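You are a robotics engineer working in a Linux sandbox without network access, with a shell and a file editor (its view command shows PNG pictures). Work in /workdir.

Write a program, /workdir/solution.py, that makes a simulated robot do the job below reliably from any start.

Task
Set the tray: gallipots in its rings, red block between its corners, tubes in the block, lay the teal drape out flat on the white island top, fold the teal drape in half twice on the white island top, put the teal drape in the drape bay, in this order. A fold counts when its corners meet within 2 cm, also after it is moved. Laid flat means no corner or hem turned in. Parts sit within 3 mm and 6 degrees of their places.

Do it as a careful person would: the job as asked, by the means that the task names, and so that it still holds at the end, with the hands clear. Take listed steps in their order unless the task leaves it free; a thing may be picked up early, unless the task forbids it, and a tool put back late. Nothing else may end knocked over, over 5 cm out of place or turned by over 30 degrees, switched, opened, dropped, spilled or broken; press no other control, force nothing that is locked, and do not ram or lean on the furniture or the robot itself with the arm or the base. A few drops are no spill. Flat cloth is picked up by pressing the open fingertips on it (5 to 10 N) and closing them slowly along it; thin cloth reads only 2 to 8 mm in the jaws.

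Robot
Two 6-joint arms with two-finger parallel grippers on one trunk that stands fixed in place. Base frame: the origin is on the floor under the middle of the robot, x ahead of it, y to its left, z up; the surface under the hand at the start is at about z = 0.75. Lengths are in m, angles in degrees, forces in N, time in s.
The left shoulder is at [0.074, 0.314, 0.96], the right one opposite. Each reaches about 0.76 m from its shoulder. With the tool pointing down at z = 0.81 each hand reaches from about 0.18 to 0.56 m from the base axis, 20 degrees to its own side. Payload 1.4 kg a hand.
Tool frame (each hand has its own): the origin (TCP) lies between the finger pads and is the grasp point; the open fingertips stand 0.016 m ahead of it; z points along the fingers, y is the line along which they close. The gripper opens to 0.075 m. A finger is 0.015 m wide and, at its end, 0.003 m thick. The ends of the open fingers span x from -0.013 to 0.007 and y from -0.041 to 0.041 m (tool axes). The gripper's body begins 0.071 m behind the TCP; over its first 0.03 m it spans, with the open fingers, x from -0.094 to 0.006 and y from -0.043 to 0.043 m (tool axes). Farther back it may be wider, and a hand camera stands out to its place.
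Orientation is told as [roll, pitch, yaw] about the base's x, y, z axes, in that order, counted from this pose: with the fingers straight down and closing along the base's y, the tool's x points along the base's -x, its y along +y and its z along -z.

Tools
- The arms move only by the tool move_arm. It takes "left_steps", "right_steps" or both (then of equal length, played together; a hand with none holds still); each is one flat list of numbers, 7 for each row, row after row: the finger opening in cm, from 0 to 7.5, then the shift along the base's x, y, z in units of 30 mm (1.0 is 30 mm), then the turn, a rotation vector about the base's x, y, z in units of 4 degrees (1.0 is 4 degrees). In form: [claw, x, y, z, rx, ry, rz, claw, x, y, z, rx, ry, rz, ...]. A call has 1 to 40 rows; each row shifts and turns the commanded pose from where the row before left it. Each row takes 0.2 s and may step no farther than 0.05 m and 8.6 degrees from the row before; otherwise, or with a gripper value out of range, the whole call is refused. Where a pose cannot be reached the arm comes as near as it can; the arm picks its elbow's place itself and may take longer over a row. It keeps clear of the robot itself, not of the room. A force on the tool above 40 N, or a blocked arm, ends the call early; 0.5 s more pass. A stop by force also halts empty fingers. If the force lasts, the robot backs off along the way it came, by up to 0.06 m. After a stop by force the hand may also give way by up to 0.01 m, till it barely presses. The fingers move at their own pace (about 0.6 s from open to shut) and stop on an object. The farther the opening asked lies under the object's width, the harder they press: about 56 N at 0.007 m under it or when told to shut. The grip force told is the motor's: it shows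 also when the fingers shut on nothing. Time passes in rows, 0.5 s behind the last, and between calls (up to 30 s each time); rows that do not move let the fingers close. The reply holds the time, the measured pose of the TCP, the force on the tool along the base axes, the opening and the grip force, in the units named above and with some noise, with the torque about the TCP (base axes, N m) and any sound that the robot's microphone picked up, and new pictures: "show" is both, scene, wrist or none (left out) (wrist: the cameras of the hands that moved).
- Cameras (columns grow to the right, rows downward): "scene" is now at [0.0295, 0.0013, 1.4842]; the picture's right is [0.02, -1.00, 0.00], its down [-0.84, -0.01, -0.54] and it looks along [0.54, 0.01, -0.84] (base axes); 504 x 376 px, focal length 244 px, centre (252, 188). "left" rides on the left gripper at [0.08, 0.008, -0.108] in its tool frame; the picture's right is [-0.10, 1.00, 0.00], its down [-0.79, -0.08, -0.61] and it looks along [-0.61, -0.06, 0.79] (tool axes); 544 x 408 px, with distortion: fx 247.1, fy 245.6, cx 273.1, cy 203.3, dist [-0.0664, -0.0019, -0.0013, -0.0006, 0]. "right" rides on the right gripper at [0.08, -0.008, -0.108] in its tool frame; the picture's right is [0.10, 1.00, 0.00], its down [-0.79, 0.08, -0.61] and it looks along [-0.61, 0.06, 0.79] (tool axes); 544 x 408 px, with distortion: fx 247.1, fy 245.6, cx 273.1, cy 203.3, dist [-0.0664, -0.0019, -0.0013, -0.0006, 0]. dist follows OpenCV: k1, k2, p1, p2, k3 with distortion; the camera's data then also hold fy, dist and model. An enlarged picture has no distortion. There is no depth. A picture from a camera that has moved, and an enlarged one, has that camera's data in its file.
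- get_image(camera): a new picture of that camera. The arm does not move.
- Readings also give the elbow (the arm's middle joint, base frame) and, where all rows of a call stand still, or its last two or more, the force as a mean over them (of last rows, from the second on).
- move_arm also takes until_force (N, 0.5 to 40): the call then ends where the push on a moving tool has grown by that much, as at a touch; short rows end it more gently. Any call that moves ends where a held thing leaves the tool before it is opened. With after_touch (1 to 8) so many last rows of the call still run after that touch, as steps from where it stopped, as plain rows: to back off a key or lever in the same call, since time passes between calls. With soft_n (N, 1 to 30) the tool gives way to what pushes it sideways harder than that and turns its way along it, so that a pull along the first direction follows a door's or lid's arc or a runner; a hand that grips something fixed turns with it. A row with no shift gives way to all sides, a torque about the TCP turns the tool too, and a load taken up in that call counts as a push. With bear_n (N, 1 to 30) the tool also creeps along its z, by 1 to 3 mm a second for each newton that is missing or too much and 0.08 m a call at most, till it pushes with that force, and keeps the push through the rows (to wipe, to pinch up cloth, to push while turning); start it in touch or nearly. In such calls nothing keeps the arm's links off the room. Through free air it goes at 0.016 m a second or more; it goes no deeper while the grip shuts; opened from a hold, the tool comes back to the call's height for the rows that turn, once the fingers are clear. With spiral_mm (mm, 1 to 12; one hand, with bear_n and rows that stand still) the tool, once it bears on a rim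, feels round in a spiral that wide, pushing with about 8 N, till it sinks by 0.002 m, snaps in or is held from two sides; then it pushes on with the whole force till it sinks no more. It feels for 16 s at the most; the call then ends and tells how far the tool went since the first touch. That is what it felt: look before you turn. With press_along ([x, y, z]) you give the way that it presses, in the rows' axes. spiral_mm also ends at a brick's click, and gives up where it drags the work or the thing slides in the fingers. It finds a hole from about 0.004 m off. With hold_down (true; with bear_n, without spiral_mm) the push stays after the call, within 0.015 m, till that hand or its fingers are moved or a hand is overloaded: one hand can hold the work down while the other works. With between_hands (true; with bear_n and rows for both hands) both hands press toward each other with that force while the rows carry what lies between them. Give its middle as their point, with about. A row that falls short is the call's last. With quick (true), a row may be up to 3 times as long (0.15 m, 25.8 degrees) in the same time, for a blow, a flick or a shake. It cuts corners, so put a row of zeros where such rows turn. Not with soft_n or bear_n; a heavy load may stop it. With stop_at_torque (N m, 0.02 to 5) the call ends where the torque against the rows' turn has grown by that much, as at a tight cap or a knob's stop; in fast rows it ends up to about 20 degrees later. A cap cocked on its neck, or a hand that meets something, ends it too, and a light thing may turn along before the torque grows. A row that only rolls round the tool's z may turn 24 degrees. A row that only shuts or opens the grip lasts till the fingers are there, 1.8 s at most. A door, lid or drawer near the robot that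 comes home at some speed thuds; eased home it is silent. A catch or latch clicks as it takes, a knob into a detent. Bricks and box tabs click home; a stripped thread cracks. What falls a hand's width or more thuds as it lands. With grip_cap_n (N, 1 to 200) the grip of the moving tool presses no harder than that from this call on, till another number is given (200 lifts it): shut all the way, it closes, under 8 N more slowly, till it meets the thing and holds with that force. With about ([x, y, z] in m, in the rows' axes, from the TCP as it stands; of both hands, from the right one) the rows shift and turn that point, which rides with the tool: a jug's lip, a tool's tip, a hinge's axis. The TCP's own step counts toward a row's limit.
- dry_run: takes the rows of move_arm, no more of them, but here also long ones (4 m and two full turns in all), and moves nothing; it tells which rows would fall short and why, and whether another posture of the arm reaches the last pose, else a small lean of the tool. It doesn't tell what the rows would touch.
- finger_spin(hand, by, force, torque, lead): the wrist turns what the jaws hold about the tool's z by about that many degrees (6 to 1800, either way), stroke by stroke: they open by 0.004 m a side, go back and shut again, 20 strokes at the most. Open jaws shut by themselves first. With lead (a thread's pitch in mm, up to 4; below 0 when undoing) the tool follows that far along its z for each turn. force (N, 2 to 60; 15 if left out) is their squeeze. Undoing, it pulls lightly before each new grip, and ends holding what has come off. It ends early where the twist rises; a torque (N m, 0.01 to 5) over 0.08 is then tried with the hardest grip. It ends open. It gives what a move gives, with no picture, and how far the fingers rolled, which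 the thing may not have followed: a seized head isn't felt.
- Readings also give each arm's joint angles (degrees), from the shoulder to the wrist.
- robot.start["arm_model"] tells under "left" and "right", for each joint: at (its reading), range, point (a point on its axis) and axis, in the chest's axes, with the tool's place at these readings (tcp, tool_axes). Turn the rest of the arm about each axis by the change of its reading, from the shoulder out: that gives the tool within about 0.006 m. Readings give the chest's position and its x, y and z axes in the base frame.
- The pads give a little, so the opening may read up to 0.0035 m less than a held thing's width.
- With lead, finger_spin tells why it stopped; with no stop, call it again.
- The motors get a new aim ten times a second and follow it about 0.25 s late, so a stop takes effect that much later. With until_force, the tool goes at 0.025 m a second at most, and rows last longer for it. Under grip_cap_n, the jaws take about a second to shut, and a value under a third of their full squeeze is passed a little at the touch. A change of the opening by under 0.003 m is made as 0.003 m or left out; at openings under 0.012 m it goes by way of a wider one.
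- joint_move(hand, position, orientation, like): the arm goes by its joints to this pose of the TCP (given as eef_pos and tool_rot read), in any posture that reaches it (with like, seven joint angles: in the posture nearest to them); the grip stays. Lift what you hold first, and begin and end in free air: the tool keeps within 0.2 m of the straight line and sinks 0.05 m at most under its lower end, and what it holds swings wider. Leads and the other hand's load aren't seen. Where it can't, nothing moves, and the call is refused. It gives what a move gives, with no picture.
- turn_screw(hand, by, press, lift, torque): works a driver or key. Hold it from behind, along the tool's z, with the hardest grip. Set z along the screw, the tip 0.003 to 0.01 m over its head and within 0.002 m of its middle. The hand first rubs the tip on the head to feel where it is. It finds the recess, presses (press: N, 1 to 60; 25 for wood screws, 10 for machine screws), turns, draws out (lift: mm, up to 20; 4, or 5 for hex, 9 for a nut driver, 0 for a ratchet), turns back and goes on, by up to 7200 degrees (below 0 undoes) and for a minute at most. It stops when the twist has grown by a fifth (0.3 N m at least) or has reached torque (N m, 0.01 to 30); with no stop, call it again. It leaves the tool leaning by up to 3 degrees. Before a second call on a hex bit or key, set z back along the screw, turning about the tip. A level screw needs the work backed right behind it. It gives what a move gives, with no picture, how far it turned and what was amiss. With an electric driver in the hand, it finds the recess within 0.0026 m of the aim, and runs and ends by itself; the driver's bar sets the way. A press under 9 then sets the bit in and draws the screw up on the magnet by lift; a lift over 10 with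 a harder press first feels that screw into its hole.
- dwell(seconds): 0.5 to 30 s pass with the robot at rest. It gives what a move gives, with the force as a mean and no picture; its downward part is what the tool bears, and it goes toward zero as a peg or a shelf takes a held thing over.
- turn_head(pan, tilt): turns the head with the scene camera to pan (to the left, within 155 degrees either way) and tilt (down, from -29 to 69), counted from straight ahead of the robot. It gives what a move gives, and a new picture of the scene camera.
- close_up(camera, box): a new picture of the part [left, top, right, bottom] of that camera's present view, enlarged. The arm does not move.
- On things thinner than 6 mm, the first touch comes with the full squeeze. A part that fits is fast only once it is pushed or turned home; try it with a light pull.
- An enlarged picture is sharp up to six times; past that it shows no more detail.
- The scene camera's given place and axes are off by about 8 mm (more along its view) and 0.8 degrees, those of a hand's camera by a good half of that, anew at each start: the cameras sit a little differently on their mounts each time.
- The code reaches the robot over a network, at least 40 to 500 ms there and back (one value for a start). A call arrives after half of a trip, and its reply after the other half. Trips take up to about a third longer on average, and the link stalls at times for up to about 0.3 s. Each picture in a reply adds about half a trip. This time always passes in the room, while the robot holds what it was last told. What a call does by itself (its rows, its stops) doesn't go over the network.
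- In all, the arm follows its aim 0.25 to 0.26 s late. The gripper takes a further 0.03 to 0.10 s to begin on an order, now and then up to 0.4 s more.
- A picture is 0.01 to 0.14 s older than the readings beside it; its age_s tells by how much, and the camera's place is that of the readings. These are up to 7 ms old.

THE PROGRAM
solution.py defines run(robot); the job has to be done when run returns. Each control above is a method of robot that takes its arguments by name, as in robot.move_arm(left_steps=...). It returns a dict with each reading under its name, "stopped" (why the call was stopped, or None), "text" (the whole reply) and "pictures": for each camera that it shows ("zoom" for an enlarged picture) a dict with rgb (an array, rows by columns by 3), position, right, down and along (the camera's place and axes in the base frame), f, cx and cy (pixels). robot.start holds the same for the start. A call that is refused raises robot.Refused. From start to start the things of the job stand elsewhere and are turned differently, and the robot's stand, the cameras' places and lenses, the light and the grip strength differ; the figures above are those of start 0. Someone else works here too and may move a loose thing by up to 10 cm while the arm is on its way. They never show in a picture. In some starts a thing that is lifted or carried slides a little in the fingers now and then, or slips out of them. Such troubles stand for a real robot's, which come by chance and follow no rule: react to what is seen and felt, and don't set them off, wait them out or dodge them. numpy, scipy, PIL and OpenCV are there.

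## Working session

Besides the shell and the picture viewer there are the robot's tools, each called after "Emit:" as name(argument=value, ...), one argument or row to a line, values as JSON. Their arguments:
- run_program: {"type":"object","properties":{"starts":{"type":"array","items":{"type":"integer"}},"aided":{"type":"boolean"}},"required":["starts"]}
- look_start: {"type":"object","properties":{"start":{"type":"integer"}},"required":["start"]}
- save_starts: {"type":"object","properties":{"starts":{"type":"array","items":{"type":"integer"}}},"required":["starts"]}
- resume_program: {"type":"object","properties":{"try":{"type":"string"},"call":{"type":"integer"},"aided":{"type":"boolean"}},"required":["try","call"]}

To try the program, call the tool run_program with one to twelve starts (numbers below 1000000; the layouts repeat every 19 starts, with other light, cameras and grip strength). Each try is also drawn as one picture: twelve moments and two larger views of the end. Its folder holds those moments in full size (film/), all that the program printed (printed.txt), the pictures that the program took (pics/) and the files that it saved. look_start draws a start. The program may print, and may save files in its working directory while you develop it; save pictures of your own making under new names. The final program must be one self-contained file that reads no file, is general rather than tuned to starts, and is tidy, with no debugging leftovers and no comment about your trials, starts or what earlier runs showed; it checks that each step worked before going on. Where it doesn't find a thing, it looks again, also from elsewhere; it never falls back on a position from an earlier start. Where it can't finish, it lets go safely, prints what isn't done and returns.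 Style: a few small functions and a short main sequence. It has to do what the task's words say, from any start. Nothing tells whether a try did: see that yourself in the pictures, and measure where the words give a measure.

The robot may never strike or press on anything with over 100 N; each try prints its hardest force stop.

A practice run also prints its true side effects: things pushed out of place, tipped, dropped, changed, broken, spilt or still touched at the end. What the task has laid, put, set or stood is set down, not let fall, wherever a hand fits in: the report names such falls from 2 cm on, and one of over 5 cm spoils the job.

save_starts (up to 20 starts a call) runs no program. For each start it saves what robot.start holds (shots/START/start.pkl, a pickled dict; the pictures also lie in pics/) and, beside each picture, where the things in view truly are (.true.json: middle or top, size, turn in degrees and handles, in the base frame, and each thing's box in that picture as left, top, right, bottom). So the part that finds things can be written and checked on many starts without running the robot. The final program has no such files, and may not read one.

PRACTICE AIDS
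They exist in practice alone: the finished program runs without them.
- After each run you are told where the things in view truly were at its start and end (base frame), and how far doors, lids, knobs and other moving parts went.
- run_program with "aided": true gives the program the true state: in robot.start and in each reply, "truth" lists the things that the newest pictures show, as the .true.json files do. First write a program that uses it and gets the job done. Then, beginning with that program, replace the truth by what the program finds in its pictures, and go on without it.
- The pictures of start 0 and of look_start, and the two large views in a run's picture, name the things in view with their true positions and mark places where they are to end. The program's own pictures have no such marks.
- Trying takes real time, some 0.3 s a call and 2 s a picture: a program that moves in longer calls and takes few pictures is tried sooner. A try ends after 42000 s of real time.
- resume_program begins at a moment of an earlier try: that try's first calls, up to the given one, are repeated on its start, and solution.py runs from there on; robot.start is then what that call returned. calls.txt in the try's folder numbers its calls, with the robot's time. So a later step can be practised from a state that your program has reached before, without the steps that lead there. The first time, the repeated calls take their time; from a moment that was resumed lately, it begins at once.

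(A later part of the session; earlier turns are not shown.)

View /workdir/tmp/m.png

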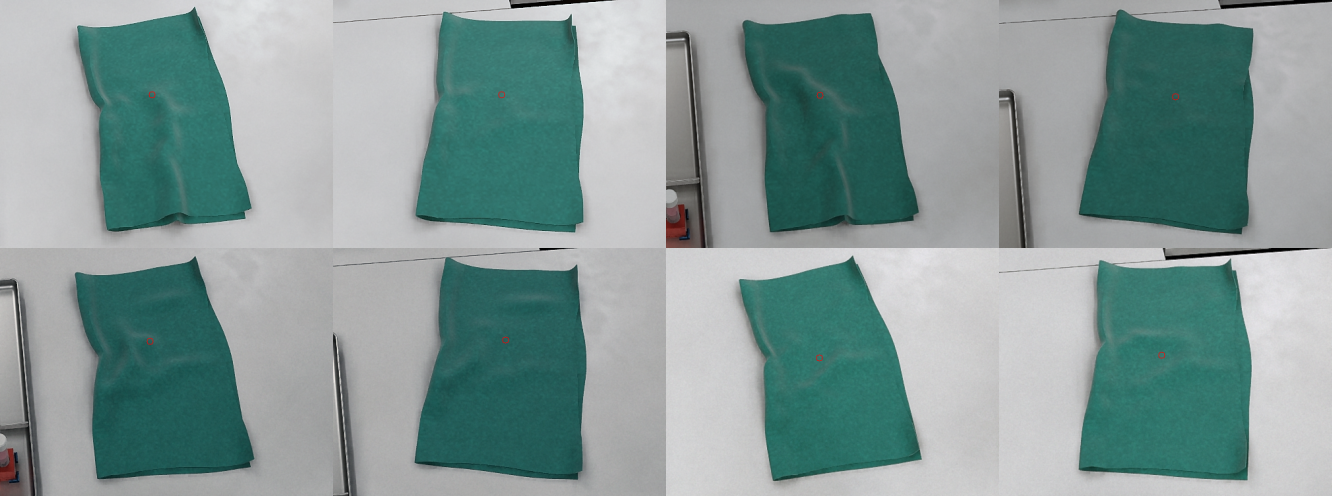

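```bash
cd /workdir && cat dev/p1_base.py
```

```text
"""Sets the transfer tray, then spreads the teal drape, folds it twice and lays it in its bay."""
import cv2
import numpy as np
from scipy.optimize import least_squares
from scipy.spatial.transform import Rotation

TOP = 0.75                     # height of the island top
FLOOR = TOP + 0.004            # height of the tray's floor
UP = np.array([0.0, 0.0, 1.0])
FINGERS_DOWN = np.diag([-1.0, 1.0, -1.0])
OPEN = 0.075


class Failed(Exception):
    """A step did not work, and trying again has not helped."""


class Slipped(Failed):
    """A thing has left its place or the fingers; the step can begin again."""


# ---------------------------------------------------------------- geometry

def turn(vector):
    return cv2.Rodrigues(np.asarray(vector, float))[0]


def turn_between(a, b):
    return Rotation.from_matrix(b[:3, :3] @ a[:3, :3].T).as_rotvec()


def frame(origin, axes=np.eye(3)):
    pose = np.eye(4)
    pose[:3, :3], pose[:3, 3] = axes, origin
    return pose


def shifted(pose, shift, spin=(0, 0, 0)):
    """The pose moved, and turned about its own origin, in base axes."""
    return frame(pose[:3, 3] + shift, turn(spin) @ pose[:3, :3])


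def gap(a, b):
    return np.r_[b[:3, 3] - a[:3, 3], turn_between(a, b)]


def placed(pose, points):
    return np.asarray(points, float) @ pose[:3, :3].T + pose[:3, 3]


def level(xy, z):
    return np.array([xy[0], xy[1], z])


def unit(vector):
    return vector / np.linalg.norm(vector, axis=-1, keepdims=True)


def heading(vector):
    return np.degrees(np.arctan2(vector[1], vector[0]))


def toward(yaw):
    return np.array([np.cos(np.radians(yaw)), np.sin(np.radians(yaw)), 0.0])


def wrapped(angle, period=360):
    return (angle + period / 2) % period - period / 2


def hand_pose(point, yaw, lean=0.0):
    """Tool pose with a level closing line, the fingers leaning towards yaw."""
    return frame(point, turn(UP * np.radians(yaw)) @ turn([0, -np.radians(lean), 0]) @ FINGERS_DOWN)


class View:
    """A picture with its camera: `told` is the camera's pose as read, `pose` the corrected one."""

    def __init__(self, picture, correct, cast):
        axes = np.stack([picture["right"], picture["down"], picture["along"]], axis=1)
        self.told = frame(picture["position"], Rotation.from_matrix(axes).as_matrix())
        self.correct = correct
        self.refresh()
        self.lens = np.array([[picture["f"], 0, picture["cx"] - 0.5],
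                              [0, picture.get("fy", picture["f"]), picture["cy"] - 0.5], [0, 0, 1]])
        self.dist = np.array(picture.get("dist", np.zeros(5)), float)
        self.rgb = (picture["rgb"] / cast).astype(np.float32)
        self.size = np.array(self.rgb.shape[1::-1])

    def refresh(self):
        self.pose = self.correct(self.told)

    @property
    def origin(self):
        return self.pose[:3, 3]

    def project(self, points):
        local = placed(np.linalg.inv(self.pose), points)
        flat = local[..., :2] / np.maximum(local[..., 2:], 1e-3)
        x, y = np.moveaxis(np.clip(flat, -1.6, 1.6), -1, 0)
        k1, k2, p1, p2, k3 = self.dist
        r2 = x * x + y * y
        k = 1 + r2 * (k1 + r2 * (k2 + r2 * k3))
        bent = [x * k + 2 * p1 * x * y + p2 * (r2 + 2 * x * x), y * k + 2 * p2 * x * y + p1 * (r2 + 2 * y * y)]
        return np.stack(bent, axis=-1) * self.lens.diagonal()[:2] + self.lens[:2, 2]

    def local_rays(self, pixels):
        pixels = np.asarray(pixels, float).reshape(-1, 1, 2)
        if not len(pixels):
            return np.zeros((0, 3))
        flat = cv2.undistortPointsIter(pixels, self.lens, self.dist, None, None, (3, 20, 1e-6))[:, 0]
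        return np.c_[flat, np.ones(len(flat))]

    def rays(self, pixels):
        return self.local_rays(pixels) @ self.pose[:3, :3].T

    def on_level(self, pixels, z):
        return meet_level(self.origin, self.rays(pixels), z)

    def shows(self, pixels, margin=3):
        return np.all((pixels > margin) & (pixels < self.size - 1 - margin), axis=-1)

    def sample(self, image, points):
        return sample(image, self.project(points))


def meet_level(origin, rays, z):
    return origin + rays * ((z - origin[2]) / np.minimum(rays[:, 2], -1e-6))[:, None]


def sample(image, pixels):
    """Image values at fractional pixels, which come as rows by columns by 2."""
    pixels = pixels.astype(np.float32)
    return cv2.remap(image, pixels[..., 0], pixels[..., 1], cv2.INTER_LINEAR, borderMode=cv2.BORDER_REPLICATE)


def colour_cast(rgb):
    """A camera's colour cast, judged from the lighter ones of the pixels that are nearly grey."""
    some = rgb[::4, ::4].reshape(-1, 3).astype(float)
    some = some[(some.max(1) < 250) & (some.min(1) > 0.55 * some.max(1)) & (some.min(1) > 50)]
    if len(some) < 200:
        return np.ones(3)
    some = some[some[:, 0] >= np.median(some[:, 0])]
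    return np.median(some / some.mean(1, keepdims=True), axis=0)


# ---------------------------------------------------------------- arms

JOINTS = [0, 1, 3, 4, 5, 6]                                    # the third reading is no joint
FRICTION = np.radians([0.2, 0.55, 0.45, 0.45, 0.4, 0.35])      # how far a moving joint trails its aim
STIFFNESS = np.array([80.0, 80, 80, 20, 10, 10])               # N m / rad
SAG = 0.00015                                                  # m / N by which the arm bends unread
ELBOW_BENT = np.radians(27)
STAND = np.array([0.176, 0.44, 0.858])                          # the arms keep out of this box round the robot
HAND_BALLS = np.array([[0.08, 0, -0.108, 0.026], [0.03, 0, -0.14, 0.015],          # camera and its rod
                       [-0.044, 0.018, -0.112, 0.046], [-0.044, -0.018, -0.112, 0.046],
                       [-0.01, 0.042, -0.09, 0.018], [-0.01, -0.042, -0.09, 0.018], [-0.03, 0, -0.06, 0.035],
                       [-0.08, 0.03, -0.066, 0.018], [-0.08, 0, -0.066, 0.018], [-0.08, -0.03, -0.066, 0.018]])
LINK_RADII = (0.06, 0.045, 0.04, 0.04)
NO_BALLS = np.zeros((0, 4))


class Arm:
    """Kinematics of one arm, with the errors of its joint readings and of its camera's mount."""

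    def __init__(self, side, start):
        model, chest = start["arm_model"][side], np.array(start["chest position"])
        self.side = side
        self.zero = np.radians(model["at"])[JOINTS]
        self.limits = np.radians(model["range"])[JOINTS] + np.radians([4, -4])
        self.limits[2, 0] = ELBOW_BENT
        self.points = np.array(model["point"])[JOINTS] + chest
        self.axes = unit(np.array(model["axis"])[JOINTS])
        self.tool = frame(model["tcp"] + chest, Rotation.from_matrix(np.transpose(model["tool_axes"])).as_matrix())
        self.offsets, self.mount = np.zeros(6), np.zeros(6)
        self.lead = np.array([-FRICTION, FRICTION])   # aim minus angle, turning down and up
        self.way = np.zeros(6)
        self.obstacles = NO_BALLS
        self.read(start)
        self.aim, self.opening = self.angles, OPEN

    def read(self, reply):
        axes = Rotation.from_euler("xyz", reply[self.side + "_tool_rot"], degrees=True).as_matrix()
        told = frame(reply[self.side + "_eef_pos"], axes @ FINGERS_DOWN)
        self.angles = np.radians(reply[self.side + "_joint angles"])[JOINTS]
        pose, jacobian = self.forward(self.angles)
        weight = np.array([1, 1, 1, 0.1, 0.1, 0.1])
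        self.angles = self.angles + damped_solve(jacobian * weight[:, None], gap(pose, told) * weight, 0.05)
        self.told = told
        self.width = reply[self.side + "_width"]
        self.force = np.array(reply[self.side + "_contact_force"])

    def chain(self, angles):
        """The joints' points and axes, and the tool's pose, at these joint angles."""
        chain, points, axes = np.eye(4), [], []
        for point, axis, angle in zip(self.points, self.axes, angles - self.zero):
            points.append(placed(chain, point))
            axes.append(chain[:3, :3] @ axis)
            spin = turn(axis * angle)
            chain = chain @ frame(point - spin @ point, spin)
        return np.array(points), np.array(axes), chain @ self.tool

    def forward(self, angles):
        """Tool pose and Jacobian at these joint angles."""
        points, axes, pose = self.chain(angles)
        return pose, np.vstack([np.cross(axes, pose[:3, 3] - points).T, axes.T])

    def hull(self, angles):
        """Balls, as x, y, z and radius, that cover the hand and then the arm."""
        points, _, pose = self.chain(angles)
        links = [np.c_[np.linspace(a, b, 7), np.full(7, radius)]
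                 for a, b, radius in zip(points[1:], points[2:], LINK_RADII)]
        return np.vstack([np.c_[placed(pose, HAND_BALLS[:, :3]), HAND_BALLS[:, 3]], *links])

    def solve(self, pose, angles=None):
        """Joint readings that put the tool at this true pose, and whether they reach it."""
        if angles is None:
            swing = np.radians(self.bearing(pose[:3, 3])) * self.axes[0, 2]
            angles = np.r_[swing, np.radians([25, 95, 50, 90, 0])]
        weight, miss = np.array([1, 1, 1, 0.2, 0.2, 0.2]), 0
        for _ in range(30):
            now, jacobian = self.forward(angles + self.offsets)
            error = gap(now, pose) * weight
            if np.linalg.norm(error) < 5e-5 or abs(miss - np.linalg.norm(error)) < 0.01 * miss:
                break
            miss = np.linalg.norm(error)
            step = damped_solve(jacobian * weight[:, None], error, 0.01)
            angles = np.clip(angles + step * min(1, 0.4 / np.abs(step).max()), *self.limits.T)
        return angles, np.linalg.norm(error) < 1e-3

    def strain(self, pose, other=NO_BALLS, force=0):
        """How awkward a pose is: infinite where it is out of reach or the hand has no room."""
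        angles, found = self.solve(pose)
        if not found or np.any(np.abs(angles[:, None] - self.limits) < 0.05) or self.room(angles, force) < 0:
            return np.inf
        crowding = max(0, 0.045 - ball_gap(self.hull(angles + self.offsets), other))
        return max(0, 50 - np.degrees(angles[2])) + 3000 * crowding

    def reaches(self, *poses):
        return all(self.strain(pose) < np.inf for pose in poses)

    def room(self, angles, force=0):
        """The hand's distance from the robot's stand, from the island and from what stands on it."""
        aim = angles + self.yielding(angles, -UP * force) if force else angles
        told, true = self.hull(aim)[:len(HAND_BALLS)], self.hull(angles + self.offsets)
        stand = (np.abs(told[:, :3]) - told[:, 3:] - STAND).max(1).min()
        return min(stand, (true[:, 2] - true[:, 3]).min() - TOP - 0.006, ball_gap(true, self.obstacles))

    def yielding(self, angles, push):
        """How far the joints' aims have to lie beyond their angles for the tool to push so."""
        return self.forward(angles)[1][:3].T @ push / STIFFNESS

    def bearing(self, point):
        return heading(point - self.points[0])

    def true_tool(self, angles, told, offsets):
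        return self.forward(angles + offsets)[0] @ np.linalg.inv(self.forward(angles)[0]) @ told

    @property
    def pose(self):
        return self.true_tool(self.angles, self.told, self.offsets)

    @property
    def point(self):
        return self.pose[:3, 3]

    def correct_by(self, shift):
        """Takes it that the tool truly lies shifted by so much from where it was thought to be."""
        self.offsets = self.offsets + damped_solve(self.forward(self.angles)[1], np.r_[shift, 0, 0, 0], 0.02)

    def camera_correction(self):
        """A function from the camera's told pose to its true one, for the present posture."""
        angles, told = self.angles, self.told

        def correct(camera, errors=None):
            errors = np.r_[self.offsets, self.mount] if errors is None else errors
            on_tool = shifted(np.linalg.inv(told) @ camera, errors[6:9], errors[9:])
            return self.true_tool(angles, told, errors[:6]) @ on_tool
        return correct

    def aims(self, poses, push):
        """Joint aims that follow the poses, leading friction and pushing with the given force."""
        angles, aims = self.angles, []
        for pose in poses:
            before, angles = angles, self.solve(pose, angles)[0]
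            if np.linalg.norm(self.forward(angles + self.offsets)[0][:3, 3] - pose[:3, 3]) > 0.01:
                raise Failed(f"a place is out of the {self.side} arm's reach")
            self.way = np.clip(self.way + (angles - before) / np.radians(0.06), -1, 1)
            lead = (self.lead[0] * (1 - self.way) + self.lead[1] * (1 + self.way)) / 2
            aims.append(angles + lead + self.yielding(angles, push))
        self.goal = angles
        return aims

    def learn_lead(self):
        self.aim = self.angles + np.clip(self.aim - self.angles, -0.035, 0.035)
        short = np.clip(self.goal - self.angles, -0.01, 0.01) * 0.6
        self.lead += np.outer([1, 0], short * (self.way < -0.5)) + np.outer([0, 1], short * (self.way > 0.5))
        self.lead = np.clip(self.lead, np.array([-3 * FRICTION, -FRICTION]), np.array([FRICTION, 3 * FRICTION]))

    def row(self, aim, opening):
        step = gap(self.forward(self.aim)[0], self.forward(aim)[0])
        self.aim = aim
        return [opening * 100, *(step[:3] / 0.03), *(np.degrees(step[3:]) / 4)]


def ball_gap(some, others):
    gaps = np.linalg.norm(some[:, None, :3] - others[:, :3], axis=2) - some[:, 3:] - others[:, 3]
    return gaps.min(initial=1.0)


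def damped_solve(matrix, wanted, damping):
    return matrix.T @ np.linalg.solve(matrix @ matrix.T + damping ** 2 * np.eye(len(wanted)), wanted)


def steps_needed(a, b, shift, degrees):
    step = gap(a, b)
    return max(1, int(np.ceil(max(np.linalg.norm(step[:3]) / shift, np.degrees(np.linalg.norm(step[3:])) / degrees))))


class Rig:
    """The robot: moves its arms along true poses and takes pictures with corrected cameras."""

    def __init__(self, robot):
        self.robot = robot
        self.left, self.right = self.arms = [Arm(side, robot.start) for side in ("left", "right")]
        self.head_errors = np.zeros(6)
        self.casts = {camera: colour_cast(picture["rgb"]) for camera, picture in robot.start["pictures"].items()}
        self.scene = self.view(robot.start["pictures"]["scene"])
        self.eyes = {arm: (self.view(robot.start["pictures"][arm.side], arm), arm.pose) for arm in self.arms}

    def other(self, arm):
        return self.right if arm is self.left else self.left

    def hull_beside(self, arm):
        other = self.other(arm)
        return other.hull(other.angles + other.offsets)

    def view(self, picture, arm=None):
        if arm:
            return View(picture, arm.camera_correction(), self.casts[arm.side])
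        return View(picture, self.correct_head, self.casts["scene"])

    def correct_head(self, camera, errors=None):
        errors = self.head_errors if errors is None else errors
        return camera @ frame(errors[:3], turn(errors[3:]))

    def call(self, tool, **arguments):
        reply = getattr(self.robot, tool)(**arguments)
        for arm in self.arms:
            if arm.side + "_eef_pos" in reply:
                arm.read(reply)
        return reply

    def look(self, arm=None):
        """A whole picture from this arm's camera, or from the head's."""
        camera = arm.side if arm else "scene"
        view = self.view(self.call("get_image", camera=camera)["pictures"][camera], arm)
        if not arm:
            self.scene = view
        return view

    def zoom(self, points, arm=None):
        """A picture from this arm's camera, or from the head's, enlarged to hold these points."""
        whole = self.scene
        if arm:
            whole, hand = self.eyes[arm]
            points = placed(hand @ np.linalg.inv(arm.pose), points)
        pixels, size = whole.project(points), whole.size
        half = size / 2 * np.clip((np.ptp(pixels, axis=0) / size).max(), 1 / 6, 1)
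        middle = np.clip((pixels.min(0) + pixels.max(0)) / 2, half, size - half)
        box = [int(round(edge)) for edge in (*(middle - half), *(middle + half))]
        return self.view(self.call("close_up", camera=arm.side if arm else "scene", box=box)["pictures"]["zoom"], arm)

    def play(self, aims, openings=None, **options):
        """Sends the arms through joint aims; returns why they were stopped, or None."""
        if self.clearance(aims) < 0.008:
            raise Failed("the arms would get in each other's way")
        rows, longest = {arm: [] for arm in aims}, (0.14, 24) if options.get("quick") else (0.047, 8)
        for index in range(len(next(iter(aims.values())))):
            ends = {arm: (arm.aim, aims[arm][index]) for arm in aims}
            parts = max(steps_needed(arm.forward(a)[0], arm.forward(b)[0], *longest) for arm, (a, b) in ends.items())
            for arm, (a, b) in ends.items():
                opening = openings[arm][index] if openings else arm.opening
                rows[arm] += [arm.row(a + (b - a) * (part + 1) / parts, opening) for part in range(parts)]
                arm.opening = opening
        for first in range(0, len(next(iter(rows.values()))), 40):
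            steps = {arm.side + "_steps": np.ravel(rows[arm][first:first + 40]).tolist() for arm in aims}
            reply = self.call("move_arm", **steps, **options)
            halted = [arm for arm in aims if reply["stopped"] or f"{arm.side} hand out of reach" in reply["text"]]
            for arm in halted:
                arm.aim, arm.way = arm.angles, np.zeros(6)
            if halted:
                return reply["stopped"] or "out of reach"
        return None

    def clearance(self, aims):
        """How near the arms come to each other on their way through these joint aims."""
        count = len(next(iter(aims.values())))
        hulls = [[arm.hull(angles + arm.offsets) for angles in aims.get(arm, [arm.angles] * count)] for arm in self.arms]
        return min(map(ball_gap, *hulls))

    def move(self, paths, speed=0.18, push=(0, 0, 0), learn=True, **options):
        """Takes each arm in straight lines through its poses, all in step."""
        last, poses = {arm: arm.pose for arm in paths}, {arm: [] for arm in paths}
        for index in range(len(next(iter(paths.values())))):
            count = max(steps_needed(last[arm], paths[arm][index], speed * 0.2, 7.5) for arm in paths)
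            for arm in paths:
                step = gap(last[arm], paths[arm][index])
                poses[arm] += [shifted(last[arm], step[:3] * part, step[3:] * part)
                               for part in np.arange(1, count + 1) / count]
                last[arm] = paths[arm][index]
        stopped = self.play({arm: arm.aims(poses[arm], np.array(push)) for arm in paths}, **options)
        if learn and not stopped and not np.any(push):
            for arm in paths:
                arm.learn_lead()
        return stopped

    def travel(self, goals, **options):
        """Swings each arm through the free air to its pose, round its own base and evenly in height."""
        if not all(arm.solve(pose)[1] for arm, pose in goals.items()):
            raise Failed("a place is out of reach")
        ends = {arm: (arm.angles, arm.solve(pose)[0]) for arm, pose in goals.items()}
        count = max(max(steps_needed(arm.pose, goals[arm], 0.033, 5.5), int(np.abs(b - a).max() / 0.11))
                    for arm, (a, b) in ends.items())
        paths = {arm: [arm.forward(angles + arm.offsets)[0] for angles in np.linspace(a, b, count + 1)[1:]]
                 for arm, (a, b) in ends.items()}
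        for arm, path in paths.items():
            for pose, z in zip(path, np.linspace(arm.point[2], path[-1][2, 3], count + 1)[1:]):
                pose[2, 3] = z
        return self.move(paths, speed=0.23, **options)

    def settle(self, poses, within=0.001, tries=4):
        """Repeats a move until friction leaves the tools no farther off than that."""
        for _ in range(tries):
            off = {arm: [pose] for arm, pose in poses.items() if np.linalg.norm(pose[:3, 3] - arm.point) > within}
            if not off or self.move(off):
                break

    def press(self, arm, pose, force):
        """Presses on a surface that is expected at this pose; returns how much lower it was felt."""
        self.move({arm: [shifted(pose, UP * 0.012)]}, speed=0.1)
        stages = [(0.009, 0), (0.006, 0), (0.003, 0), (0, 0), (0, 1 / 3), (0, 2 / 3), (0, 1)]
        self.play({arm: [arm.aims([shifted(pose, UP * z)], -UP * force * part)[0] for z, part in stages]})
        lower = pose[2, 3] - arm.point[2] - force * SAG
        arm.correct_by(UP * lower)
        return lower

    def feel_top(self, arm, pose, force):
        """Presses till the surface is felt where it is expected."""
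        for _ in range(3):
            if abs(self.press(arm, pose, force)) < 0.004:
                return

    def grip(self, arms, opening, steps=1, **options):
        openings = {arm: np.linspace(arm.opening, opening, steps + 1)[1:] for arm in arms}
        return self.play({arm: [arm.aim] * steps for arm in arms}, openings, **options)
```

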